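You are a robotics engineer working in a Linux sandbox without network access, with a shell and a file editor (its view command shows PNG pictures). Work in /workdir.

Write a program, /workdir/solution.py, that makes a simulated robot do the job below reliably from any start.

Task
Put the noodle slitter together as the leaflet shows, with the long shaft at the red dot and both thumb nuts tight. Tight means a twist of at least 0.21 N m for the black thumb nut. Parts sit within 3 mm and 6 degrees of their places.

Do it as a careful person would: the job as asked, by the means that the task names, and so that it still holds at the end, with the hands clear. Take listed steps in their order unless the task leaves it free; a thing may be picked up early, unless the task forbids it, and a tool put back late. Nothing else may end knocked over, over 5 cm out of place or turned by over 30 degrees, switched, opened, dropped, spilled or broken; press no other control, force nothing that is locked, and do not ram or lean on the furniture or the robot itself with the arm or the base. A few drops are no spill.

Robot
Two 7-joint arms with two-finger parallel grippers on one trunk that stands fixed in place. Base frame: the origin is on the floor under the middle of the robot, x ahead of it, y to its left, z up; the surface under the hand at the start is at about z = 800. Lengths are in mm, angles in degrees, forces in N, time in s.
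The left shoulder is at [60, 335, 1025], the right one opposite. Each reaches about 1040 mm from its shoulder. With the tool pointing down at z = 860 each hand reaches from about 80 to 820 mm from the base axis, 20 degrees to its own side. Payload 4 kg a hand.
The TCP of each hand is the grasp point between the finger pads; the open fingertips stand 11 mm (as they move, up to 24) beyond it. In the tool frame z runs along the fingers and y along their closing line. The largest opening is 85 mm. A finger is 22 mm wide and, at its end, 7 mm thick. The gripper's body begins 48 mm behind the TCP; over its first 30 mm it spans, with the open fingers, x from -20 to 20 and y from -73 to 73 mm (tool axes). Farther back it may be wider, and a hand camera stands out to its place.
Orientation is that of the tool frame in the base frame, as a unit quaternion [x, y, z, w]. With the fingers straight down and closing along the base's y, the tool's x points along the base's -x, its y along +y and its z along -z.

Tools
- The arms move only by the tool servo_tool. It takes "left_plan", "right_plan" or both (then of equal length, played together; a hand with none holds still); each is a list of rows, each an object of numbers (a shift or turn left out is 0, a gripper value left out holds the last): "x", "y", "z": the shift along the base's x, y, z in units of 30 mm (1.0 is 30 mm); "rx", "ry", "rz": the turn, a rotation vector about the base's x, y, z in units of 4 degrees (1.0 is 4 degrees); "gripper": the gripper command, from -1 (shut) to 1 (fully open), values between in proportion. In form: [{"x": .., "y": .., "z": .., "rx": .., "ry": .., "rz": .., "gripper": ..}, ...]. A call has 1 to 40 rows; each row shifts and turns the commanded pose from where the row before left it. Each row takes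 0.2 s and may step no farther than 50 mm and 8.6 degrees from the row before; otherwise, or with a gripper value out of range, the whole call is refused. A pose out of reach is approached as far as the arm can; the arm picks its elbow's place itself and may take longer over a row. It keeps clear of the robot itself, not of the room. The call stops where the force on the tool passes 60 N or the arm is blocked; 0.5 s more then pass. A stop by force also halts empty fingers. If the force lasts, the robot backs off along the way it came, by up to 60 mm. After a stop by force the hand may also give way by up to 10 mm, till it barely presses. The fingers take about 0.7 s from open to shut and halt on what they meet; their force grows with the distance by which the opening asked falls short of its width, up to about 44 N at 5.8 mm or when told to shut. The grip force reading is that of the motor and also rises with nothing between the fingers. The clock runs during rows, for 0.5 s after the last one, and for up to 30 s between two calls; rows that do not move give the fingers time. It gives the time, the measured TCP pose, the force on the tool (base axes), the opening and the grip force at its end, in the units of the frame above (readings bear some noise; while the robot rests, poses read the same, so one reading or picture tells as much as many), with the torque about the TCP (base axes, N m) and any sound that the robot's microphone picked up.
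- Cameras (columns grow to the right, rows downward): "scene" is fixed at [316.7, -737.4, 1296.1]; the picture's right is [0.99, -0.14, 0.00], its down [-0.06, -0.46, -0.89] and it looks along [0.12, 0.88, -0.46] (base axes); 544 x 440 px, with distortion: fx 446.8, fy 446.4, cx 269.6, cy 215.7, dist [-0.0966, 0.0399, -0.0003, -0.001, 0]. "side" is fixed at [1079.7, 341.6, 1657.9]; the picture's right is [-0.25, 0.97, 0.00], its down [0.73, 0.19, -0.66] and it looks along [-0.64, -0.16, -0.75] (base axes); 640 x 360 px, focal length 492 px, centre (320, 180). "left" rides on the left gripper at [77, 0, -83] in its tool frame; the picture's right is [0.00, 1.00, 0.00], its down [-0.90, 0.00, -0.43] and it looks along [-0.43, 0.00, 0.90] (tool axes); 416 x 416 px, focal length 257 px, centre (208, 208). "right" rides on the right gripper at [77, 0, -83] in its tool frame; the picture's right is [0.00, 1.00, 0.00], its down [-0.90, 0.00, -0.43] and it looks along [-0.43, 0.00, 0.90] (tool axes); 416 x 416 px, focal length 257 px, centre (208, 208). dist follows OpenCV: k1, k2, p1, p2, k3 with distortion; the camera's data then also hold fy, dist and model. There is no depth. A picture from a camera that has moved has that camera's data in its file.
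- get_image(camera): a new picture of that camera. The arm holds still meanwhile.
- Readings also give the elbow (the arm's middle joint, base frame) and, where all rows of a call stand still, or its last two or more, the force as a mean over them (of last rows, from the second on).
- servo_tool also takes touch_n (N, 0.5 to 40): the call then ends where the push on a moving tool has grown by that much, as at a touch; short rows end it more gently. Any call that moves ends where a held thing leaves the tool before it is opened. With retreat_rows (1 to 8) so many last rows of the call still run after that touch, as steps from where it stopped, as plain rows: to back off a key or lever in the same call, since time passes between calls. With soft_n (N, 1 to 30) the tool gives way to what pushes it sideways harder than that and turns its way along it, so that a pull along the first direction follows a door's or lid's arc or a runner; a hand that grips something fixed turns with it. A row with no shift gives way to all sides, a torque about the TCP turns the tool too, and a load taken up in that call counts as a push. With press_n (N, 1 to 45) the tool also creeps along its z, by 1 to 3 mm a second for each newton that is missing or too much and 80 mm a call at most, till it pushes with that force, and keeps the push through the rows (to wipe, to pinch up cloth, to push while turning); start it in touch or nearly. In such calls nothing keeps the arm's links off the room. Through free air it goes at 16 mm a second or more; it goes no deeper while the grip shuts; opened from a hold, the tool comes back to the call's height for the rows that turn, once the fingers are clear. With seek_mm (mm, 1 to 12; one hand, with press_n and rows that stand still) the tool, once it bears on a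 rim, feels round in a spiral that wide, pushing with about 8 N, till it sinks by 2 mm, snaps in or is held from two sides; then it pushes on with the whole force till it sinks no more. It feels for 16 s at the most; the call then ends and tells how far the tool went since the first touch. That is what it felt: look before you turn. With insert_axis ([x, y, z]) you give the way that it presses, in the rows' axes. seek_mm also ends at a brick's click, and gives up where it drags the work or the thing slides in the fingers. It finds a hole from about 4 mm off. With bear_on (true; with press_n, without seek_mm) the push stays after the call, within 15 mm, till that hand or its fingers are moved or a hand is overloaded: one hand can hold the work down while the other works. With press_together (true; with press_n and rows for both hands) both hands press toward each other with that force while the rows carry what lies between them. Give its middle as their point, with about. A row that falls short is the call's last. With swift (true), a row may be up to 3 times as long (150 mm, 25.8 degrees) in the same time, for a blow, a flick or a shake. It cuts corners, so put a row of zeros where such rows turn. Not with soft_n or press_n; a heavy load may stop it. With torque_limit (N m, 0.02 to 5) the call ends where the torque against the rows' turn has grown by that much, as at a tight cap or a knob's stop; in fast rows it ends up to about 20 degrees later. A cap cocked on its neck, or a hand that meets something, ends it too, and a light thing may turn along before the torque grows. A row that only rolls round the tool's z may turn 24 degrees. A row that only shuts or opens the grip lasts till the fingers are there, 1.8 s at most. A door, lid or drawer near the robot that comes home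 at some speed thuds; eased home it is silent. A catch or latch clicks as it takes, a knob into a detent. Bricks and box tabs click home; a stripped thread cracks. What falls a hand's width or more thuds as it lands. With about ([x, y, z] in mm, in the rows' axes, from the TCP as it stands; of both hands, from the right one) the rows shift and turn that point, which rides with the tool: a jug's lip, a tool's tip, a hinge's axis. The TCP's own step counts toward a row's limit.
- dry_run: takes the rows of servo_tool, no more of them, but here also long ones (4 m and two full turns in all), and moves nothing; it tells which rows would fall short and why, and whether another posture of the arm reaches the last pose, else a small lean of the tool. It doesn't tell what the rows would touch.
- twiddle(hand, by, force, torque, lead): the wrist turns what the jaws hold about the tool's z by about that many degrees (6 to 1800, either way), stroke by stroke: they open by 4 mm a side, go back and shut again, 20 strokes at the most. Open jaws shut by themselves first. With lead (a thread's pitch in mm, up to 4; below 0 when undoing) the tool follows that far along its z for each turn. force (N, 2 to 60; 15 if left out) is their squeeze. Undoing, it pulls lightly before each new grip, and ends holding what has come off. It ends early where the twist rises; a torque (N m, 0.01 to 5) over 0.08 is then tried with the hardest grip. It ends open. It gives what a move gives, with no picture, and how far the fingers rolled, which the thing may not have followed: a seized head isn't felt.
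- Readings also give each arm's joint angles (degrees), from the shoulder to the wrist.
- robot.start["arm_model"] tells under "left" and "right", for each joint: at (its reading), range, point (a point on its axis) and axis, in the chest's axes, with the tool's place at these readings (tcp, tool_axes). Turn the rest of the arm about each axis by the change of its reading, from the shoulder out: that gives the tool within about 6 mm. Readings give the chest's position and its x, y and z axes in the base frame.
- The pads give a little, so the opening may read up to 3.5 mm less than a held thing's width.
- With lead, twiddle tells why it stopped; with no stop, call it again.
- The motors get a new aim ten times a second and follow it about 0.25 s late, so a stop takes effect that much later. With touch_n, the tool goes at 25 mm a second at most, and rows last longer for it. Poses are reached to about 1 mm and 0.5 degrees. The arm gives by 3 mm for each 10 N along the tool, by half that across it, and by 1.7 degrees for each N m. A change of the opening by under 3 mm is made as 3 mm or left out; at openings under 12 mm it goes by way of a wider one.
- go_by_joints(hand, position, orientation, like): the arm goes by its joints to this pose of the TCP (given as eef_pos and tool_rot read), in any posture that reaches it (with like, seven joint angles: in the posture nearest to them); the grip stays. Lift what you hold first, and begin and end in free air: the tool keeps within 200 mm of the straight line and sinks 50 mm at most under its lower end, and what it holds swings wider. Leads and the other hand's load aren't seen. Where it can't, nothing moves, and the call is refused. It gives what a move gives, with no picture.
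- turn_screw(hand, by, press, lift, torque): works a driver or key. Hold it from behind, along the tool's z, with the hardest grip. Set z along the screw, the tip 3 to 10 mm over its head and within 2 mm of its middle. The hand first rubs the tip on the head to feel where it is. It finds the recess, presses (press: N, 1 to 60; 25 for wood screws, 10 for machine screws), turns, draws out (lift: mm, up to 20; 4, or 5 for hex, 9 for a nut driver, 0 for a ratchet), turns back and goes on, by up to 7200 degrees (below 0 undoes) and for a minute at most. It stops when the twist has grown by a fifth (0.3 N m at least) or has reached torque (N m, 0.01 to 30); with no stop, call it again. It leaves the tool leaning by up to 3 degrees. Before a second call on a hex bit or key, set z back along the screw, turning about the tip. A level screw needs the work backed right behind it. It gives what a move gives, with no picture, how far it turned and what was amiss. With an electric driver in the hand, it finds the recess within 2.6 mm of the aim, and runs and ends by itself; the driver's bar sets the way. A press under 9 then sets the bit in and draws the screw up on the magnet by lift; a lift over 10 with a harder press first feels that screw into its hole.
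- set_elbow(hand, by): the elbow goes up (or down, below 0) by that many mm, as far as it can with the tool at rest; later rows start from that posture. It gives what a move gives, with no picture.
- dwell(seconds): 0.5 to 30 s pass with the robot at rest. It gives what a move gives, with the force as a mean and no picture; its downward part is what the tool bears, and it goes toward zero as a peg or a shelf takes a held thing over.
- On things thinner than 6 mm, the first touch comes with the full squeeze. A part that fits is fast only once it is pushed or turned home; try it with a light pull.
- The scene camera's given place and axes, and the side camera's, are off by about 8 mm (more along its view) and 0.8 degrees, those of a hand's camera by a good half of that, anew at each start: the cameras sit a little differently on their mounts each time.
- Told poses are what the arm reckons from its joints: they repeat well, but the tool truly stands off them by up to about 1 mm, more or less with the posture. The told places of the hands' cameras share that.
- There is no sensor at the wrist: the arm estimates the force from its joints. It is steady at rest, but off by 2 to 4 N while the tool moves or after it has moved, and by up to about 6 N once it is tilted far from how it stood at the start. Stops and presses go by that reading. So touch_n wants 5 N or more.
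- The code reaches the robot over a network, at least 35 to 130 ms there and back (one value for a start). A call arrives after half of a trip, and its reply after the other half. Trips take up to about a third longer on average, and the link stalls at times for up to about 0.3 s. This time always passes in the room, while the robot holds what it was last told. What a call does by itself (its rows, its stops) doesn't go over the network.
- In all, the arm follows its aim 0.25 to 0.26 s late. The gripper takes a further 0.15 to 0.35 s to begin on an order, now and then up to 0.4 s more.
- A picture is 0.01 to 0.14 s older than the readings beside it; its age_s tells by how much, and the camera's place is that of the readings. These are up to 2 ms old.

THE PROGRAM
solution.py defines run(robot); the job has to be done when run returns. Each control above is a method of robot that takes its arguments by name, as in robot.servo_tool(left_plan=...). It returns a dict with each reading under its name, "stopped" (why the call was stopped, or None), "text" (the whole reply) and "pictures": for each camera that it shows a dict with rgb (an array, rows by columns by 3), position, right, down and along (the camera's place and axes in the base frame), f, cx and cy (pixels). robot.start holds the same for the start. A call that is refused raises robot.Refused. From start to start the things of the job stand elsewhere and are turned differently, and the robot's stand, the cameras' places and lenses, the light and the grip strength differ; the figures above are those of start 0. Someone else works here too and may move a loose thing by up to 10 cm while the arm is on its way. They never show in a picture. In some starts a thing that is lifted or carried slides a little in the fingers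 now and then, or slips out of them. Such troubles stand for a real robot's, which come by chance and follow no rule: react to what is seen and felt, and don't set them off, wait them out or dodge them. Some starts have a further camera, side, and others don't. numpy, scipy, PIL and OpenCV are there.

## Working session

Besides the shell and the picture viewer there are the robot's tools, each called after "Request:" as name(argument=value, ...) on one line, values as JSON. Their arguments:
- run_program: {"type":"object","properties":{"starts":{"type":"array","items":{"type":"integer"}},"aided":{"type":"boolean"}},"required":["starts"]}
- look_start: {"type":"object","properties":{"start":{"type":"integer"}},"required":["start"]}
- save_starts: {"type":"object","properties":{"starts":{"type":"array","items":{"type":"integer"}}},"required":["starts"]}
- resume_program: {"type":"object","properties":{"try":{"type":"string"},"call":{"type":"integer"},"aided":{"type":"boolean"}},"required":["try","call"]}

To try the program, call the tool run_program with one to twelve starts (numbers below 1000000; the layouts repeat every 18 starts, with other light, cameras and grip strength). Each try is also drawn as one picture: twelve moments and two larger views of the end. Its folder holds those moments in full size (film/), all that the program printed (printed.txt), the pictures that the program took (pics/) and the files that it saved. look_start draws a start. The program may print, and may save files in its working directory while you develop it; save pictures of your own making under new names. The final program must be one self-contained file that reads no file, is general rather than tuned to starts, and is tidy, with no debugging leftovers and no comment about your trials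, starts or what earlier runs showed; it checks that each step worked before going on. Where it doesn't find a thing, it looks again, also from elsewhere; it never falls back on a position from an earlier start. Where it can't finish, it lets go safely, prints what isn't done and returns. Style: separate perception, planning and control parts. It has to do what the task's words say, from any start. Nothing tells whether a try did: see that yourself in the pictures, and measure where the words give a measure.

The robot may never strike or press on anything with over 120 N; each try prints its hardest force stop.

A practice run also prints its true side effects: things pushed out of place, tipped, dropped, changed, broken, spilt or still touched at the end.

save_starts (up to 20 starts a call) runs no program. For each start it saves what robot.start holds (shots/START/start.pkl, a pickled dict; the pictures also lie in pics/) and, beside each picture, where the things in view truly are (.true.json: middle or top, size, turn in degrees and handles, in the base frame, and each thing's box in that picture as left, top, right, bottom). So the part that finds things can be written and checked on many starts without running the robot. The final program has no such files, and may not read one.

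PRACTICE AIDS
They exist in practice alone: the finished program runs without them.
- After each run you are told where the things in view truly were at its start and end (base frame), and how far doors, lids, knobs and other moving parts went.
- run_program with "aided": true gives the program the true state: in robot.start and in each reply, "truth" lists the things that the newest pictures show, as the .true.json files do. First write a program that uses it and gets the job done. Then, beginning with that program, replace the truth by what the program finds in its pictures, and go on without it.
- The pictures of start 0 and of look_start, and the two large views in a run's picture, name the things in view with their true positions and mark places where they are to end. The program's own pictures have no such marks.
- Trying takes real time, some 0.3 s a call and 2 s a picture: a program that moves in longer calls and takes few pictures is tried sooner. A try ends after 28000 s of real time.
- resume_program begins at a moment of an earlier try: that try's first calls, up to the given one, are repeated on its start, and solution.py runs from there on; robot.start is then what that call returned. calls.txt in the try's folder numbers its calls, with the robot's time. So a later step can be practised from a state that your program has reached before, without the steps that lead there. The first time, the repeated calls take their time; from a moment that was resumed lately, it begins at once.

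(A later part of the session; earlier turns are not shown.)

```bash
cd /workdir && sed -n 1,340p src/e_act.py
```

```text
# ======================================================================================
# Control
# ======================================================================================

TABLE_GUESS = 800.0
TOUCH = 8.0
LIFT = 30.0
OUTWARD = 0.5
NUT_LEAD, NUT_TWIST, NUT_SNUG = 1.25, 0.35, 25.0
ATTEMPTS = 7
PECKS = [(0, 0), (1.4, 0), (-1.4, 0), (0, 1.3), (0, -1.3), (1.4, 1.3), (-1.4, -1.3), (1.4, -1.3), (-1.4, 1.3),
         (2.8, 0), (-2.8, 0)]
PARKED = {"left": Pose(np.array([330.0, 520.0, 1120.0]), 180), "right": Pose(np.array([330.0, -480.0, 1120.0]), 180)}
OVERVIEWS = {"right": [(x, -280, 300, 180, -25) for x in (330, 590)],
             "left": [(x, y, 300, 180, -25) for x, y in ((330, 560), (590, 560), (590, 280), (590, 0), (330, 0), (330, 280))]}
TURNED_VIEWS = {"right": [(400, -120, 210, yaw, 0) for yaw in (90, 180, 290)],
                "left": [(420, 200, 200, yaw, 0) for yaw in (290, 200, 110, 20)] + [(560, 200, 230, 15, 25)]}


class Arm:
    """One arm with its gripper and its camera; `load` is the thing that it holds, in the tool's axes."""

    def __init__(self, robot, side):
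        self.robot, self.side = robot, side
        self.mount = np.zeros(6)
        self.load, self.load_width = None, 0.0
        self.read(robot.start)

    def read(self, reply):
        self.pos = np.array(reply[self.side + "_eef_pos"], float)
        self.rot = Rotation.from_quat(reply[self.side + "_tool_rot"])
        self.opening = float(reply[self.side + "_gripper_width"])
        self.joints = np.array(reply[self.side + "_joint angles"], float)

    @property
    def twist(self):
        """How far the joints that roll the upper arm and the forearm stand from their middle."""
        return float(np.abs(self.joints[[2, 4]]).max())

    @property
    def pose(self):
        yaw, pitch, _ = (self.rot * FINGERS_DOWN.inv()).as_euler("ZYX", degrees=True)
        return unwound(self.side, Pose(self.pos, yaw, -pitch))

    @property
    def held(self):
        return self.load and self.load.out_of(self.pos, self.rot)

    def hold(self, body):
        self.load, self.load_width = body.into(self.pos, self.rot), self.opening

    def boxes(self):
        return np.vstack([hand_boxes(self.opening)] + ([box_round(self.load)] if self.load else []))

    def call(self, control, **arguments):
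        """Uses one of the robot's controls; gives the reason if it was stopped."""
        try:
            reply = getattr(self.robot, control)(**arguments)
        except self.robot.Refused as refusal:
            raise Trouble(f"the robot refused: {refusal}") from refusal
        self.read(reply)
        return reply["stopped"]

    def play(self, rows, **options):
        for first in range(0, len(rows), 40):
            stopped = self.call("servo_tool", **{self.side + "_plan": rows[first:first + 40]}, **options)
            self.check_load(settle=bool(stopped))
            if stopped:
                return stopped
        return None

    def check_load(self, settle):
        if self.load and settle:
            self.call("dwell", seconds=0.5)
        if self.load and self.opening < self.load_width / 2:
            kind, self.load = self.load.kind, None
            raise Trouble(f"the {kind} slipped out of the fingers")

    def follow(self, poses, opening=None, rest=1, **options):
        rows, pos, rot = [], self.pos, self.rot
        for pose in poses:
            shift, turn = pose.pos - pos, (pose.rot * rot.inv()).as_rotvec(degrees=True)
            count = 1 + int(max(np.linalg.norm(shift) / 49, np.linalg.norm(turn) / 8.4))
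            values = np.r_[shift / 30, turn / 4] / count
            rows += [dict(zip(("x", "y", "z", "rx", "ry", "rz"), map(float, values))) for _ in range(count)]
            pos, rot = pose.pos, pose.rot
        if opening is not None:
            rows[-1]["gripper"] = opening / 42.5 - 1
        return self.play(rows + [{}] * rest, **options)

    def take_posture(self, pose, joints):
        """Goes to the pose with about these joint angles; tells whether the robot found a way."""
        try:
            self.read(self.robot.go_by_joints(hand=self.side, position=pose.pos.tolist(),
                                              orientation=pose.rot.as_quat().tolist(), like=joints))
        except self.robot.Refused:
            return False
        self.check_load(settle=False)
        return True

    def is_at(self, goal):
        return np.linalg.norm(self.pos - goal.pos) < 5 and (self.rot * goal.rot.inv()).magnitude() < 0.05

    def straight(self, goal, pace):
        start = self.pose
        return start.steps_to(Pose(goal.pos, start.yaw + wrap(goal.yaw - start.yaw), goal.lean), pace)

    def go(self, goal, pace=30.0):
        """Moves straight to the goal, through free air."""
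        stopped = self.follow(self.straight(goal, pace))
        if stopped:
            raise Trouble(f"the {self.side} arm was stopped: {stopped}")

    def feel(self, goal, pace=5.0, force=TOUCH):
        """Moves gently to the goal; tells whether it touched something on the way."""
        return bool(self.follow(self.straight(goal, pace), rest=0, touch_n=force))

    def line_up(self, goal, within):
        """Comes down onto the goal, again if it misses it sideways."""
        self.go(goal, 10)
        for _ in range(3):
            if span(self.pos, goal.pos) > within or abs(wrap(self.pose.yaw - goal.yaw)) > within:
                self.go(goal.raised(4), 10)
                self.go(goal, 10)

    def grip(self, opening):
        self.play([{"gripper": opening / 42.5 - 1}, {}])

    def release(self):
        self.load = None
        self.grip(min(self.opening + 16, 85))

    def rise(self, height, pace=30.0):
        self.go(self.pose.raised(height), pace)

    def look(self):
        picture = self.robot.get_image(camera=self.side)["pictures"][self.side]
        return View(picture, self.mount, self.pos, hand_outline(self.opening))


class Fitter:
    """Carries out the job: the left arm assembles, the right one fetches what lies too far away."""

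    def __init__(self, robot):
        self.arms = {side: Arm(robot, side) for side in ("right", "left")}
        self.arm = self.arms["left"]
        self.scene = Scene(TABLE_GUESS)
        self.steps = leaflet_steps()
        self.entered = False

    # ---- Getting about ----------------------------------------------------------------

    def travel(self, arm, goal, opening=None):
        for other in self.arms.values():
            if other is not arm:
                self.park(other)
        self.cross(arm, goal, opening)

    def approach(self, arm, goal, height, opening=None):
        """Travels to a pose above the goal; should the work there fail, later plans prefer another pose."""
        self.scene.tried.append((arm.side, goal))
        self.travel(arm, goal.raised(height), opening)

    def park(self, arm):
        if span(arm.pos, PARKED[arm.side].pos) > 30 or arm.pos[2] < PARKED[arm.side].pos[2] - 30:
            self.cross(arm, PARKED[arm.side])

    def cross(self, arm, goal, opening=None):
        """Goes to the goal above all things, untwisting the arm where that is needed."""
        if arm.twist > (110 if arm.load else 80):
            self.untwist(arm, goal)
        self.fly(arm, goal, opening)
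        if arm.twist > 120 or not arm.is_at(goal):
            self.untwist(arm, goal)
            self.fly(arm, goal, opening)
        if not arm.is_at(goal):
            raise Trouble(f"the {arm.side} arm does not get there")

    def fly(self, arm, goal, opening=None):
        poses = route(arm.side, arm.pose, goal, arm.boxes(), self.scene, bool(arm.load))
        stopped = arm.follow(poses, None if arm.load else opening, rest=2)
        if stopped:
            raise Trouble(f"the {arm.side} arm was stopped: {stopped}")

    def untwist(self, arm, goal):
        way = bearing(goal.pos - SHOULDERS[arm.side])
        for turn in (0, 25, -25):
            pose, joints = easy_posture(arm.side, way + turn, self.scene.table)
            self.fly(arm, pose)
            if arm.take_posture(pose, joints):
                return

    # ---- Looking round ----------------------------------------------------------------

    def tour(self, arm, stops):
        views = []
        for x, y, height, yaw, lean in stops:
            self.travel(arm, Pose(np.array([x, y, self.scene.table + height]), yaw, lean), 85)
            views.append(arm.look())
        return views

    def get_ready(self):
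        """Brings the arms into a known posture, finds all things and calibrates the cameras on them."""
        scene = self.scene
        for side, arm in self.arms.items():
            arm.take_posture(*easy_posture(side, bearing(PARKED[side].pos - SHOULDERS[side]), scene.table))
        views = {side: self.tour(arm, OVERVIEWS[side] + TURNED_VIEWS[side]) for side, arm in self.arms.items()}
        for side, arm in self.arms.items():
            arm.mount, scene.table = rough_mount(views[side], TABLE_GUESS)
        leaflet = find_leaflet(views["left"], scene.table)
        if leaflet is not None:
            scene.leaflet = leaflet
        scene.take_stock(views["left"] + views["right"])
        rise = self.feel_table() - scene.table
        self.arm.mount = refine_mount(self.arm.mount, views["left"], scene.bodies(), rise)
        scene.table += rise
        scene.leaflet += rise * UP
        helper = self.arms["right"]
        helper.mount = refine_mount(helper.mount, views["right"], [body.copy() for body in scene.bodies()], 0.0)
        scene.take_stock(views["left"] + views["right"])
        if not scene.lacking():
            scene.note_background([view for side in views for view in views[side][:len(OVERVIEWS[side])]])

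    def feel_table(self):
        """The table's height: the lower of two touches, since one may land on an overlooked part."""
        arm, touches = self.arm, []
        for place in bare_places(self.scene, arm.pos, apart=200)[:2]:
            above = Pose(place + (fingertip(20) + 30) * UP, 180)
            self.travel(arm, above, 20)
            if not arm.feel(above.raised(-55), 2, 6):
                raise Trouble("the table is not where the pictures show it")
            touches.append(arm.pos[2] - fingertip(arm.opening))
            arm.go(above)
        low, high = min(touches), max(touches)
        return (low + high) / 2 if high - low < 2 else low

    def survey(self, thorough):
        """Finds all things anew; gives the views from above."""
        above, more = [], []
        for side, arm in self.arms.items():
            above += self.tour(arm, OVERVIEWS[side])
            more += self.tour(arm, TURNED_VIEWS[side] * thorough)
        self.scene.take_stock(above + more)
        return above

    def look_round(self, near, lowest, obstacles):
        side, poses = viewpoints(near, self.scene.table, lowest, obstacles)
        views = []
        for pose in poses:
            self.travel(self.arms[side], pose, 85)
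            views.append(self.arms[side].look())
        return views

    def examine(self, near, kinds):
        """A part of one of these kinds that lies about here in any pose, or None."""
        scene = self.scene
        views = self.look_round(near, ABOVE_CRANK - 20, scene.obstacles())
        score, part = max((scene.find_stray(kind, views, near) for kind in set(kinds)), key=lambda pair: pair[0])
        if score < STRAY_MATCH - 0.05:
            return None
        views = self.look_round(part.middle, 70, np.vstack([scene.obstacles(), part.hull()]))
        score, part = scene.find_stray(part.kind, views, part.middle)
        return part if score > STRAY_MATCH else None

    # ---- Picking up -------------------------------------------------------------------

    def pick(self, arm, part, grasp):
        scene = self.scene
        self.approach(arm, grasp, HOVER, grasp_opening(part))
        skew = grasp.yaw - part.yaw
        if not scene.refit_loose(part, arm.look()):
            raise Trouble(f"the {part.kind} is not where it was")
        yaw = part.yaw + skew if part.kind in ("plate", "crank") else grasp.yaw
        if part.kind == "gear":
            yaw += wrap(part.yaw + TOOTH_PITCH / 2 - yaw, TOOTH_PITCH)
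        self.close_on(arm, part, grasp_pose(part, yaw, grasp.lean), WIDTH[part.kind])
        scene.loose.remove(part)
        if scene.in_rack(part):
            self.draw_from_rack(arm)
        else:
            arm.rise(LIFT, 10)

    def draw_from_rack(self, arm):
        """Lifts the load slowly out of the rack; should the rack come along, sets it back and tries again."""
        start = arm.pose
        for _ in range(3):
            arm.go(start.raised(LIFT), 2.5)
            if not self.scene.rack_hangs(arm.look(), LIFT, arm.held):
                return
            arm.feel(start.raised(-2), 3)
        arm.release()
        raise Trouble("a part sticks in the rack")

    def close_on(self, arm, part, grasp, width, hold=(0, 0, 0)):
        """Lowers the open fingers round the part and shuts them; they centre it at `hold`, in its own axes."""
        arm.go(grasp.raised(25))
        if arm.feel(grasp) or not arm.is_at(grasp):
            raise Trouble(f"the fingers did not get down beside the {part.kind}")
        arm.grip(0)
        if abs(arm.opening + 1.5 - width) > 3.5:
            raise Trouble(f"the fingers missed the {part.kind}")
        if part.kind == "plate":
            part.rot = turned(part.yaw + wrap(arm.pose.yaw - part.yaw, 180))
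        arm.hold(part)
        arm.load.pos[1] -= arm.load.at(hold)[1]

    def set_down(self, arm, near):
        """Puts the load on a bare place that the left arm reaches; gives it as it stands there."""
        goal = plan_set_down(arm.side, arm.load, self.scene, near)
        self.approach(arm, goal, 45 if arm.load.kind in RACK_PLACES else 20)
        arm.feel(goal.raised(-8), 2, 6)
        part = arm.held
        part.pos[2] += self.scene.table - part.hull()[:, 2].min()
        arm.release()
        self.scene.loose.append(part)
        arm.go(arm.pose.raised(HOVER), 15)
        return part

    def set_right(self, part):
        """Turns a fallen part, by a quarter turn at a time, till it is seen to stand upright on the table."""
        scene = self.scene
        for _ in range(ATTEMPTS):
            scene.loose.append(part)
            if stands_right(part, scene.table):
                return
            side, grasp, hold, width = plan_righting(part, scene)
            arm = self.arms[side]
            self.approach(arm, grasp, HOVER, width + 14)
            self.close_on(arm, part, grasp, width, hold)
            scene.loose.remove(part)
            arm.rise(LIFT, 10)
            part = self.set_down(arm, part.pos)
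            scene.loose.remove(part)
            if not (part := self.examine(part.middle, [part.kind])):
                break
        raise Trouble("a fallen part could not be set upright")

    def gather(self, known, views):
        """Looks closely at parts that are not where they were known to be, and searches for those that lack."""
        scene = self.scene
```

```bash
cd /workdir && sed -n 340,700p src/e_act.py; cat debug_tail.py
```

```text
        scene = self.scene
        places = [part.middle for part in known if part.kind in RACK_PLACES and part.kind in scene.lacking()]
        places += scene.unexplained(views)[:4] + [scene.frame.at((x, 0, 0)) for x in (50, -50)]
        moved = [part for part in scene.loose
                 if not scene.in_rack(part) and not any(alike(part, other) for other in known)]
        scene.loose = [part for part in scene.loose if part not in moved]
        for part in moved:
            self.set_right(self.examine(part.middle, [part.kind]) or part)
        for near in places:
            if scene.lacking() and (part := self.examine(near, scene.lacking())):
                self.set_right(part)

    def fetch(self, kind):
        """Takes a part of this kind into the left hand; the right arm or a leaning hand brings a far one nearer."""
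        scene = self.scene
        parts = sorted((part for part in scene.loose if part.kind == kind),
                       key=lambda part: span(part.pos, scene.frame.pos))
        if not parts:
            raise Trouble(f"no {kind} is in sight")
        for part in parts:
            plan = plan_grasp("left", part, scene)
            if plan and plan[1] > 2:
                return self.pick(self.arm, part, plan[0])
        plans = [(plan, side) for side in (["left"] if kind in RACK_PLACES else self.arms)
                 if (plan := plan_grasp(side, parts[0], scene, (0, -8, -16, -24, 8, 16)))]
        if not plans:
            raise Trouble(f"the {kind} is out of reach")
        (grasp, _), side = max(plans, key=lambda entry: min(entry[0][1], 10) - abs(entry[0][0].lean) / 4)
        self.pick(self.arms[side], parts[0], grasp)
        if kind in RACK_PLACES:
            return None
        part = self.set_down(self.arms[side], parts[0].pos)
        plan = plan_grasp("left", part, scene)
        if not plan:
            raise Trouble(f"the {kind} is out of reach")
        return self.pick(self.arm, part, plan[0])

    # ---- Fitting parts ----------------------------------------------------------------

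    def draw_frame_near(self):
        """Slides the empty frame a little nearer, if it stands too far away to be worked on."""
        arm = self.arm
        for _ in range(3):
            if not (plan := plan_slide(self.scene.frame)):
                return
            self.travel(arm, plan[0].raised(75), 40)
            if not arm.feel(plan[0]):
                arm.grip(0)
                arm.feel(plan[1], force=35)
                arm.release()
            arm.rise(75)
            self.survey(thorough=False)

    def sight(self, place, level, ahead=0.0, aside=0.0, yaw=None):
        """Holds the load above its place, and measures both it and the frame in one picture."""
        arm, scene = self.arm, self.scene
        yaw = frame_yaw("left", scene.frame) if yaw is None else yaw
        above = scene.frame.at((*place.pos[:2], level)) + ahead * heading(yaw) + aside * heading(yaw + 90)
        self.travel(arm, drawn_in("left", tool_for(arm.load, above, yaw)))
        view = arm.look()
        if place.kind not in TIPS:
            arm.hold(find_load(arm.held, view, arm.pose.yaw))
        if not (scene.trim_frame(view, arm.held) or scene.refit_frame(view, arm.held)):
            raise Trouble("the frame is not where it was")
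        return view

    def shaft_tip(self, place, view):
        """The top of the shaft that runs through this place; the shaft may lean in its socket."""
        shaft = next(part for part in self.scene.built if part.kind in TIPS and span(part.pos, place.pos) < 5)
        tip, score = find_tip(TIPS[shaft.kind], self.scene.on_frame(shaft).top, view, 8)
        if score < LEAST_MATCH:
            raise Trouble(f"the top of the {shaft.kind} is not to be seen")
        return tip

    def over(self, point, yaw=None):
        return tool_for(self.arm.load, point, frame_yaw("left", self.scene.frame) if yaw is None else yaw)

    def yaw_for(self, yaw, period):
        """The tool's yaw that gives the load this yaw, up to its symmetry."""
        return self.arm.pose.yaw + wrap(yaw - self.arm.held.yaw, period)

    def enter(self, mouth, depth, gap=3.0, within=0.6, least=4.0):
        """Lowers the load past the pose where it begins to go on; if it bears less deep than `least`, tries close by."""
        arm = self.arm
        arm.go(mouth.raised(max(arm.pos[2] - mouth.pos[2] - 5, gap + 7)))
        for ahead, aside in PECKS:
            aim = mouth.shifted(ahead * heading(mouth.yaw) + aside * heading(mouth.yaw + 90))
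            arm.line_up(aim.raised(gap), within)
            if not arm.feel(aim.raised(-depth), 2, 6) or arm.pos[2] < mouth.pos[2] - least:
                self.entered = True
                return
            arm.go(aim.raised(gap + 4), 10)
        raise Trouble(f"the {arm.load.kind} did not go on")

    def lower(self, seat, pace=3.0, beyond=6.0):
        """Lowers the load till it bears; tells whether that is at its seat."""
        self.arm.feel(seat.raised(-beyond), pace)
        return self.arm.pos[2] < seat.pos[2] + 2.5

    def push_home(self, seat, pace=3.0, beyond=6.0):
        """Lowers the load to its seat, feeling round for the way if it catches."""
        arm = self.arm
        if not (self.lower(seat, pace, beyond) or self.lower(seat, pace, beyond)):
            arm.play([{}] * 3, press_n=10, seek_mm=2)
            if not self.lower(seat, pace, beyond) and arm.pos[2] > seat.pos[2] + 4:
                raise Trouble(f"the {arm.load.kind} stands {arm.pos[2] - seat.pos[2]:.0f} mm too high")

    def fit_shaft(self, place):
        arm, scene = self.arm, self.scene
        spot = bare_places(scene, scene.frame.pos)[0]
        yaw = yaw_within_reach("left", spot, bearing(spot - scene.frame.pos))
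        self.travel(arm, tool_for(arm.load, spot + 60 * UP, yaw))
        arm.hold(find_load(arm.held, arm.look(), arm.pose.yaw))
        self.sight(place, SOCKET_TOP + 45)
        self.feel_foot(scene.frame.at(place.pos + [0, 30, 0]))
        seat = self.over(scene.frame.at(place.pos))
        self.enter(seat.raised(SOCKET_TOP - BASE_TOP), 7)
        self.push_home(seat)

    def feel_foot(self, floor):
        """Learns how far the held shaft stands out of the fingers, by a touch on a level face."""
        arm = self.arm
        arm.go(self.over(floor + 45 * UP))
        if not arm.feel(self.over(floor - 25 * UP), 3, 6):
            raise Trouble(f"the {arm.load.kind} did not reach the frame")
        arm.hold(Body(arm.load.kind, np.r_[arm.held.pos[:2], floor[2]], arm.held.rot))
        arm.rise(25)

    def fit_disc(self, place):
        arm, scene = self.arm, self.scene
        tip = self.shaft_tip(place, self.sight(place, CROSSING, ahead=30))
        meshing = place.kind == scene.built[-1].kind == "gear"
        yaw = self.yaw_for(scene.frame.yaw + TOOTH_PITCH / 2 - scene.built[-1].yaw, TOOTH_PITCH) if meshing else None
        self.enter(self.over(tip.pos, yaw), 8)
        seat = self.over(scene.frame.at(place.pos + [OUTWARD * np.sign(place.pos[0]), 0, 0]), yaw)
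        spare = seat.pos[2] - (tip.pos[2] - PALM_ROOM)
        if meshing:
            self.mesh(seat)
        else:
            self.push_home(seat.raised(max(-spare, 0)), 5, beyond=np.clip(spare, 0, 6))

    def mesh(self, seat):
        """Lowers a gear into the teeth of its mate, turning it a little when teeth meet."""
        arm = self.arm
        for turn in (0, 7.5, -7.5, 11, 4, -4):
            turned_seat = self.over(arm.load.out_of(seat.pos, seat.rot).pos, seat.yaw + turn)
            if turn:
                arm.go(turned_seat.raised(DISC_HEIGHT + 3), 5)
            if self.lower(turned_seat):
                return
        raise Trouble("the gears do not mesh")

    def fit_plate(self, place):
        frame = self.scene.frame
        self.sight(place, CROSSING, aside=55)
        seat = self.over(frame.at(place.pos), self.yaw_for(frame.yaw, 180))
        self.enter(seat.raised(STUD_TOP - SHOULDER_TOP), 12, gap=18, within=0.35, least=8)
        self.push_home(seat)

    def fit_bush(self, place):
        view = self.sight(place, CROSSING, ahead=30)
        self.enter(self.over(self.shaft_tip(place, view).pos), 7)
        seat = self.over(self.scene.frame.at(place.pos))
        self.arm.feel(seat.raised(PLATE_TOP - BUSH_LEVEL + 2), 3)
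        self.push_home(seat, 2)

    def fit_nut(self, place):
        arm, frame = self.arm, self.scene.frame
        view = self.sight(place, CROSSING, ahead=30)
        stud = frame.at((*place.pos[:2], STUD_TOP))
        tip, score = find_tip("stud tip", stud, view, 3)
        self.enter(self.over(tip.pos if score > LEAST_MATCH else stud), 15)
        self.screw_down()

    def screw_down(self):
        """Turns the held nut till it takes the twist, then snugs it up with the hardest grip."""
        arm, yaw = self.arm, self.arm.pose.yaw
        arm.load = None
        for _ in range(6):
            stopped = arm.call("twiddle", hand=arm.side, by=1800, force=15, torque=NUT_TWIST, lead=NUT_LEAD)
            if stopped:
                break
        if "torque asked" not in (stopped or ""):
            raise Trouble(f"the nut did not get tight: {stopped}")
        arm.follow(arm.pose.steps_to(unwound(arm.side, Pose(arm.pos, yaw)), 10))
        arm.grip(0)
        arm.go(Pose(arm.pos, yaw - NUT_SNUG))

    def fit_crank(self, place):
        arm, frame = self.arm, self.scene.frame
        goal = frame.yaw + place.yaw
        yaw = self.yaw_for(goal, 360)
        knob_in_view = abs(wrap(yaw - goal)) > 90
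        view = self.sight(place, CROSSING, ahead=30 * (not knob_in_view), aside=40 * knob_in_view, yaw=yaw)
        tip = self.shaft_tip(place, view)
        yaw = self.yaw_for(goal + wrap(tip.yaw - goal, 90), 360)
        self.enter(self.over(tip.pos, yaw), 8)
        self.push_home(self.over(frame.at(place.pos), yaw))
        self.aim_crank(place)

    def aim_crank(self, place):
        """Turns the held crank, and its shaft with it, the way that the leaflet shows."""
        arm = self.arm
        arm.go(self.over(arm.held.pos + 0.5 * UP, self.yaw_for(self.scene.on_frame(place).yaw, 360)))

    def refit(self, part, place):
        """Brings a part home that is on the frame but not yet at its seat."""
        body = self.scene.on_frame(part)
        plan = plan_grasp("left", body, self.scene)
        if plan and plan[1] > 1:
            self.approach(self.arm, plan[0], HOVER, grasp_opening(body))
            self.close_on(self.arm, body, plan[0], WIDTH[part.kind])
            self.reseat(place)
        elif part.kind in ("ring", "spacer"):
            self.spread_shafts()
        else:
            raise Trouble(f"there is no room to take hold of the {part.kind}")

    def reseat(self, place):
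        arm = self.arm
        seat = self.over(np.r_[arm.held.pos[:2], self.scene.on_frame(place).pos[2]], arm.pose.yaw)
        if place.kind == "nut":
            self.screw_down()
        elif place.kind == "gear":
            self.mesh(seat)
        else:
            self.push_home(seat)
        if place.kind == "crank":
            self.aim_crank(place)

    def spread_shafts(self):
        """Leans both shafts outward, so that a part that has caught on its neighbour's rim drops."""
        arm, frame = self.arm, self.scene.frame
        for shaft in self.scene.built[:2]:
            grasp = Pose(frame.at(shaft.top) + (fingertip(12) - 12) * UP, frame_yaw("left", frame))
            outward = frame.rot.apply([np.sign(shaft.pos[0]), 0, 0])
            self.travel(arm, grasp.raised(40), 30)
            arm.feel(grasp)
            arm.grip(0)
            arm.feel(grasp.shifted(6 * outward), 1, 6)
            arm.release()

    def find_built(self, place):
        """The part at or above its place, looked for from both sides if need be; None if it is not there."""
        arm, scene = self.arm, self.scene
        yaw = frame_yaw("left", scene.frame)
        level = ABOVE_CRANK if place.kind == "crank" else CROSSING + 25
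        for aside in (25, -25):
            above = Pose(scene.frame.at((*place.pos[:2], level)) + aside * heading(yaw + 90), yaw)
            self.travel(arm, drawn_in("left", above), 85)
            view = arm.look()
            if scene.refit_frame(view, scene.on_frame(place)):
                if part := scene.find_built(place, view, EXPECTED_MATCH if self.entered else SURE_MATCH):
                    return part
        return None

    # ---- The job ----------------------------------------------------------------------

    def fit_part(self, place):
        ways = {"short shaft": self.fit_shaft, "long shaft": self.fit_shaft, "plate": self.fit_plate,
                "bush": self.fit_bush, "nut": self.fit_nut, "crank": self.fit_crank}
        self.entered = False
        if not self.arm.load:
            self.fetch(place.kind)
        ways.get(place.kind, self.fit_disc)(place)

    def draw_off(self, arm):
        """Lifts the load gently off the frame; lets go of it if it is stuck there."""
        height = self.scene.table + CROSSING + hang(arm.rot, arm.boxes()) - arm.pos[2]
        on_frame = arm.load and height > 5 and span(arm.pos, self.scene.frame.pos) < 110
        if not arm.load or (on_frame and arm.feel(arm.pose.raised(height), force=10)):
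            arm.release()

    def recover(self, place, failures):
        """Readies the next try, by turns with the load in hand and afresh; gives the part if it is on the frame."""
        scene = self.scene
        for arm in self.arms.values():
            self.draw_off(arm)
            if arm.load and (failures % 2 == 0 or arm is not self.arm):
                self.set_down(arm, arm.pos)
        if self.arm.load:
            return None
        known = scene.loose
        views = self.survey(thorough=failures > 1)
        part = self.find_built(place) if place.kind in scene.lacking() else None
        if not part:
            self.gather(known, views)
        return part

    def build(self, place):
        for failures in range(ATTEMPTS):
            try:
                part = failures and self.recover(place, failures)
                if not part:
                    self.fit_part(place)
                elif part.kind == "nut" or not sits_right(part, place):
                    self.refit(part, place)
                self.arm.release()
                self.arm.rise(70 if place.kind == "crank" else 40)
                part = self.find_built(place)
                if not (part and sits_right(part, place)):
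                    raise Trouble(f"the {place.kind} is not at its place")
                self.scene.built.append(as_built(part, place))
                return
            except Trouble as trouble:
                print(f"Trouble with the {place.kind}: {trouble}")
        raise Trouble(f"the {place.kind} could not be fitted")

    def assemble(self):
        for place in self.steps[len(self.scene.built):]:
            self.build(place)

    def withdraw(self):
        for arm in self.arms.values():
            self.draw_off(arm)
            if arm.load:
                self.set_down(arm, arm.pos)
            self.park(arm)


def run(robot):
    fitter = Fitter(robot)
    for stage in ((fitter.get_ready, fitter.draw_frame_near, fitter.assemble), (fitter.withdraw,)):
        try:
            for work in stage:
                work()
        except Trouble as trouble:
            print("Stopped:", trouble)
    missing = [place.kind for place in fitter.steps[len(fitter.scene.built):]]
    print("Not fitted: " + ", ".join(missing) if missing else "The slitter is assembled.")


# ---------------------------------------------------------------- DEV ONLY
import pickle, traceback, sys, builtins, time as _time
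np.set_printoptions(precision=2, suppress=True, linewidth=200)
_D = {"n": 0, "fitter": None, "truth": None, "seeks": [], "said": []}
def _log(*a):
    with open("log.txt", "a") as fh: builtins.print(*a, file=fh)
def print(*a):
    _log(">>", *a); _D["said"].append(f"#{_D['n']} " + " ".join(map(str, a))[:110])
def _pack(b): return None if b is None else (b.kind, b.pos.tolist(), b.rot.as_quat().tolist())
def _unpack(t): return None if t is None else Body(t[0], np.array(t[1]), Rotation.from_quat(t[2]))
def _state(f):
    s = f.scene
    return dict(table=s.table, outline=None if s.outline is None else s.outline.tolist(), frame=_pack(s.frame), rack=_pack(s.rack),
                leaflet=s.leaflet.round(1).tolist(), loose=[_pack(b) for b in s.loose], built=[_pack(b) for b in s.built], yaws=list(s.frame_yaws),
                entered=f.entered, mounts={k: a.mount.tolist() for k, a in f.arms.items()}, loads={k: _pack(a.load) for k, a in f.arms.items()})
def _restore(f, d):
    s = f.scene
    s.table, s.outline, s.frame, s.rack = d["table"], np.array(d["outline"]), _unpack(d["frame"]), _unpack(d["rack"])
    s.frame_yaws = d.get("yaws", [])
    s.leaflet = np.array(d["leaflet"]).reshape(-1, 3); s.loose = [_unpack(b) for b in d["loose"]]; s.built = [_unpack(b) for b in d["built"]]
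    for k, a in f.arms.items(): a.mount = np.array(d["mounts"][k]); a.load = _unpack(d["loads"][k]); a.load_width = a.opening
    f.entered = d.get("entered", False)
def _short(t): return (t or "").replace('stopped in ', '').replace('the force on the tool changed by as much as was asked', 'TOUCH').split("; the commanded")[0]
class _Robot:
    def __init__(self, robot): self._r = robot; self.start = robot.start; self.Refused = robot.Refused
    def __getattr__(self, name):
        def call(**k):
            r = getattr(self._r, name)(**k); _D["n"] += 1
            if "clock" in r: _D["clock"] = r["clock"]
            if name == "get_image": _D["truth"] = r.get("truth")
            opts = {a: b for a, b in k.items() if not a.endswith("_plan") and a not in ("position", "orientation", "like", "camera", "hand")}
            side = k.get("hand") or ("right" if "right_plan" in k else "left")
            extra = " | ".join(l for l in r["text"].split("\n") if l and not l.startswith(("left", "right", "chest", "clock", "stopped")))[:300] if name != "get_image" else ""
            if name not in ("get_image", "dwell") and (opts or r.get("stopped") or extra):
                went = [l[-22:] for l in r["text"].split("\n") if "went since" in l]
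                _log(f"  #{_D['n']} {name} {opts} pos {r[side+'_eef_pos']} F {r[side+'_ft_force']} Tz {r[side+'_wrist_torque'][2]} w {r[side+'_gripper_width']} stop={_short(r.get('stopped'))} {went or ''} {extra}")
            elif name == "dwell" and extra: _log(f"  #{_D['n']} dwell {extra}")
            if "seek_mm" in k: _D["seeks"].append(f's{len(_D["fitter"].scene.built)}')
            return r
        return call
_NAMES = {"ring": "ring", "spacer": "spacer", "gear": "gear", "bush": "bush", "nut": "nut", "plate": "plate", "short shaft": "short", "long shaft": "long", "crank": "crank", "frame": "frame", "rack": "rack"}
def _true(body):
    T = _D["truth"]
    if isinstance(T, dict): T = T.get("things", [])
    T = [t for t in T or [] if _NAMES.get(body.kind, "?") in t["name"]]
    if not T: return ""
    c = body.at((0, 0, HEIGHT[body.kind] / 2)); t = min(T, key=lambda t: np.linalg.norm(np.array(t["centre"]) - c))
    return f" TRUE {t['centre']} foot {t['foot_top_z'][0]} yaw {t['yaw']} tilt {t['tilt']}"
_look = Arm.look
def _look2(self, *a, **k):
    v = _look(self, *a, **k); v.n = _D["n"]
    pic = dict(rgb=np.asarray(v.raw["rgb"]), **{k: v.raw[k] for k in ("position", "right", "down", "along", "f", "cx", "cy")})
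    pic["rgb"] = cv2.imencode(".png", pic["rgb"])[1].tobytes()
    with open("looks.pkl", "ab") as fh:
        pickle.dump(dict(n=v.n, side=self.side, pic=pic, pos=self.pos, rot=self.rot.as_quat(), opening=self.opening, hand=v.hand, truth=_D["truth"], state=_state(_D["fitter"]), why=sys._getframe(1).f_code.co_name), fh)
    return v
Arm.look = _look2
_vinit = View.__init__
def _vinit2(self, picture, *a): self.raw = picture; _vinit(self, picture, *a)
View.__init__ = _vinit2
_fit = fit
def fit(body, views, leeway, others=(), **k):
    b0 = body.copy(); m = _fit(body, views, leeway, others, **k)
    why = sys._getframe(1).f_code.co_name
    if why == "fitted" and not sys._getframe(1).f_locals["rise"] or sys._getframe(2).f_code.co_name == "rack_hangs": why = "find_load" if why == "fitted" else "rack_hangs"
    if len(views) == 1 and why != "fit_stray" and not (why == "find_built" and m < 0.5 and sys._getframe(1).f_locals.get("height")) and why not in ("rating", "<lambda>", "<listcomp>", "<genexpr>", "find_tip"):
        _log(f"  fit#{views[0].n} {why} {body.kind} m={m:.2f} pos {body.pos} d {body.pos-b0.pos} yaw {body.yaw:.1f} ({wrap(body.yaw-b0.yaw):+.1f}) tilt {body.tilt:.1f}{_true(body)}")
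        with open("fits.pkl", "ab") as fh: pickle.dump(dict(n=views[0].n, why=why, before=_pack(b0), after=_pack(body), m=m, others=[_pack(o) for o in others if o is not body]), fh)
    return m
_ftip = find_tip
def find_tip(kind, near, view, *a, **k):
    tip, m = _ftip(kind, near, view, *a, **k)
    if tip:
        _log(f"  tip#{view.n} {kind} m={m:.2f} off {_D['fitter'].scene.frame.rot.inv().apply(tip.pos-near)} yaw {tip.yaw:.1f}")
        with open("fits.pkl", "ab") as fh: pickle.dump(dict(n=view.n, why="tip", before=_pack(tip), after=_pack(tip), m=m, others=[]), fh)
    return tip, m
_grip = Arm.grip
def _grip2(self, opening):
    _grip(self, opening); _log(f"  #{_D['n']} grip {opening:.0f} -> {self.opening} pos {self.pos}" + (f" load underside {self.held.pos[2] - _D['fitter'].scene.table:.1f}" if self.load else ""))
Arm.grip = _grip2
_rel = Arm.release
def _rel2(self):
    if self.load: _log(f"  release {self.load.kind} at {_D['fitter'].scene.frame.local(self.held.pos)}")
    _rel(self)
Arm.release = _rel2
_line = Arm.line_up
def _line2(self, goal, *a, **k):
    if sys._getframe(1).f_locals.get("ahead") or sys._getframe(1).f_locals.get("aside"): _D["seeks"].append(len(_D["fitter"].scene.built))
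    n = _D["n"]; _line(self, goal, *a, **k); _log(f"  #{_D['n']} line_up in {_D['n']-n}: err {self.pos-goal.pos} yaw {wrap(self.pose.yaw-goal.yaw):.2f} lean {goal.lean:.1f}")
Arm.line_up = _line2
def _mark(name):
    orig = getattr(Fitter, name)
    def wrapped(self, *a, **k):
        _log(f"== call {_D['n']} t={_D.get('clock')} step {len(self.scene.built)} {name} {getattr(a[0], 'kind', a[0]) if a else ''}")
        with open("states.pkl", "ab") as fh: pickle.dump((_D["n"], _state(self)), fh)
        return orig(self, *a, **k)
    setattr(Fitter, name, wrapped)
_mark("build"); _mark("recover")
_stray = Scene.find_stray
def _stray2(self, kind, views, near):
    s, b = _stray(self, kind, views, near); alt = {}
    for q, w in self.rated[1:]:
        k = int(round(w.tilt / 10) * 10); alt[k] = max(alt.get(k, 0), round(q, 2))
    _log(f"STRAY {kind} {_D['n']} {np.round(near).tolist()} views {[v.n for v in views]} {s:.2f}", b and f"{b.middle} tilt {b.tilt:.0f} to {bearing(b.rot.apply(UP)):.0f} {_true(b)}", sorted(alt.items(), key=lambda p: -p[1])[:4])
    return s, b
Scene.find_stray = _stray2
_noteb = Scene.note_background
def _noteb2(self, views):
    _noteb(self, views); np.save("background.npy", self.background)
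Scene.note_background = _noteb2
_unex = Scene.unexplained
def _unex2(self, views):
    plan, c = self.clutter(views); r = plan.peaks(c - self.background, 0.1, 70); _log("  PLACES", [(p[:2].round().tolist(), round(s, 2)) for p, s in r[:7]]); return [p for p, _ in r]
Scene.unexplained = _unex2
_right = plan_righting
def plan_righting(part, scene):
    w = _right(part, scene); _log(f"  RIGHTING {part.kind} tilt {part.tilt:.0f}: {w}"); return w
_setd = Fitter.set_down
def _setd2(self, arm, near):
    b = _setd(self, arm, near); _log(f"  #{_D['n']} SET DOWN {b.kind} {b.middle} tilt {b.tilt:.0f} lean {arm.pose.lean:.0f}"); return b
Fitter.set_down = _setd2
_untw = Fitter.untwist
def _untw2(self, arm, goal):
    j = arm.joints; _untw(self, arm, goal); _log(f"  #{_D['n']} untwist {arm.side} load={arm.load and arm.load.kind} {j.round()} -> {arm.joints.round()}"); _D["untw"] = _D.get("untw", 0) + 1
Fitter.untwist = _untw2
_isat = Arm.is_at
def _isat2(self, goal):
    r = _isat(self, goal)
    if not r: _log(f"  #{_D['n']} NOT AT {self.side} goal {goal.pos} yaw {goal.yaw:.1f} lean {goal.lean:.1f} off {self.pos-goal.pos} turn {(self.rot*goal.rot.inv()).as_rotvec(degrees=True)} joints {self.joints.round()}")
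    return r
Arm.is_at = _isat2
_stock = Scene.take_stock
def _stock2(self, views, *a, **k):
    _stock(self, views, *a, **k)
    kinds = [b.kind for b in self.loose + self.built]
    lack = {k: n - kinds.count(k) for k, n in COUNT.items() if n != kinds.count(k)}
    _log("  stock", f"table {self.table:.1f}", self.frame and (self.frame.pos, round(self.frame.yaw, 1)), self.rack and (self.rack.pos, round(self.rack.yaw, 1)), len(self.loose), "built", len(self.built), "lack", lack)
Scene.take_stock = _stock2
_finit = Fitter.__init__
def _finit2(self, robot):
    _finit(self, robot); _D["fitter"] = self
    if _RESUME:
        if _RESUME[2]: self.scene.background = pickle.loads(__import__("zlib").decompress(_RESUME[2])).astype(np.float32) / 50
        _D["n"] = _RESUME[0]; _restore(self, _RESUME[1]); self.get_ready = lambda: None
Fitter.__init__ = _finit2
_run = run
def run(robot):
    try: _run(_Robot(robot))
    except Exception: _log(traceback.format_exc()); _D["said"].append(traceback.format_exc()[-500:])
    builtins.print("\n".join(_D["said"][-8:]))
    builtins.print("END calls", _D["n"], "t", _D.get("clock"), "pecks", _D["seeks"], "untwists", _D.get("untw"))
    _log("END calls", _D["n"], "t", _D.get("clock"), "seeks", _D["seeks"])
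```

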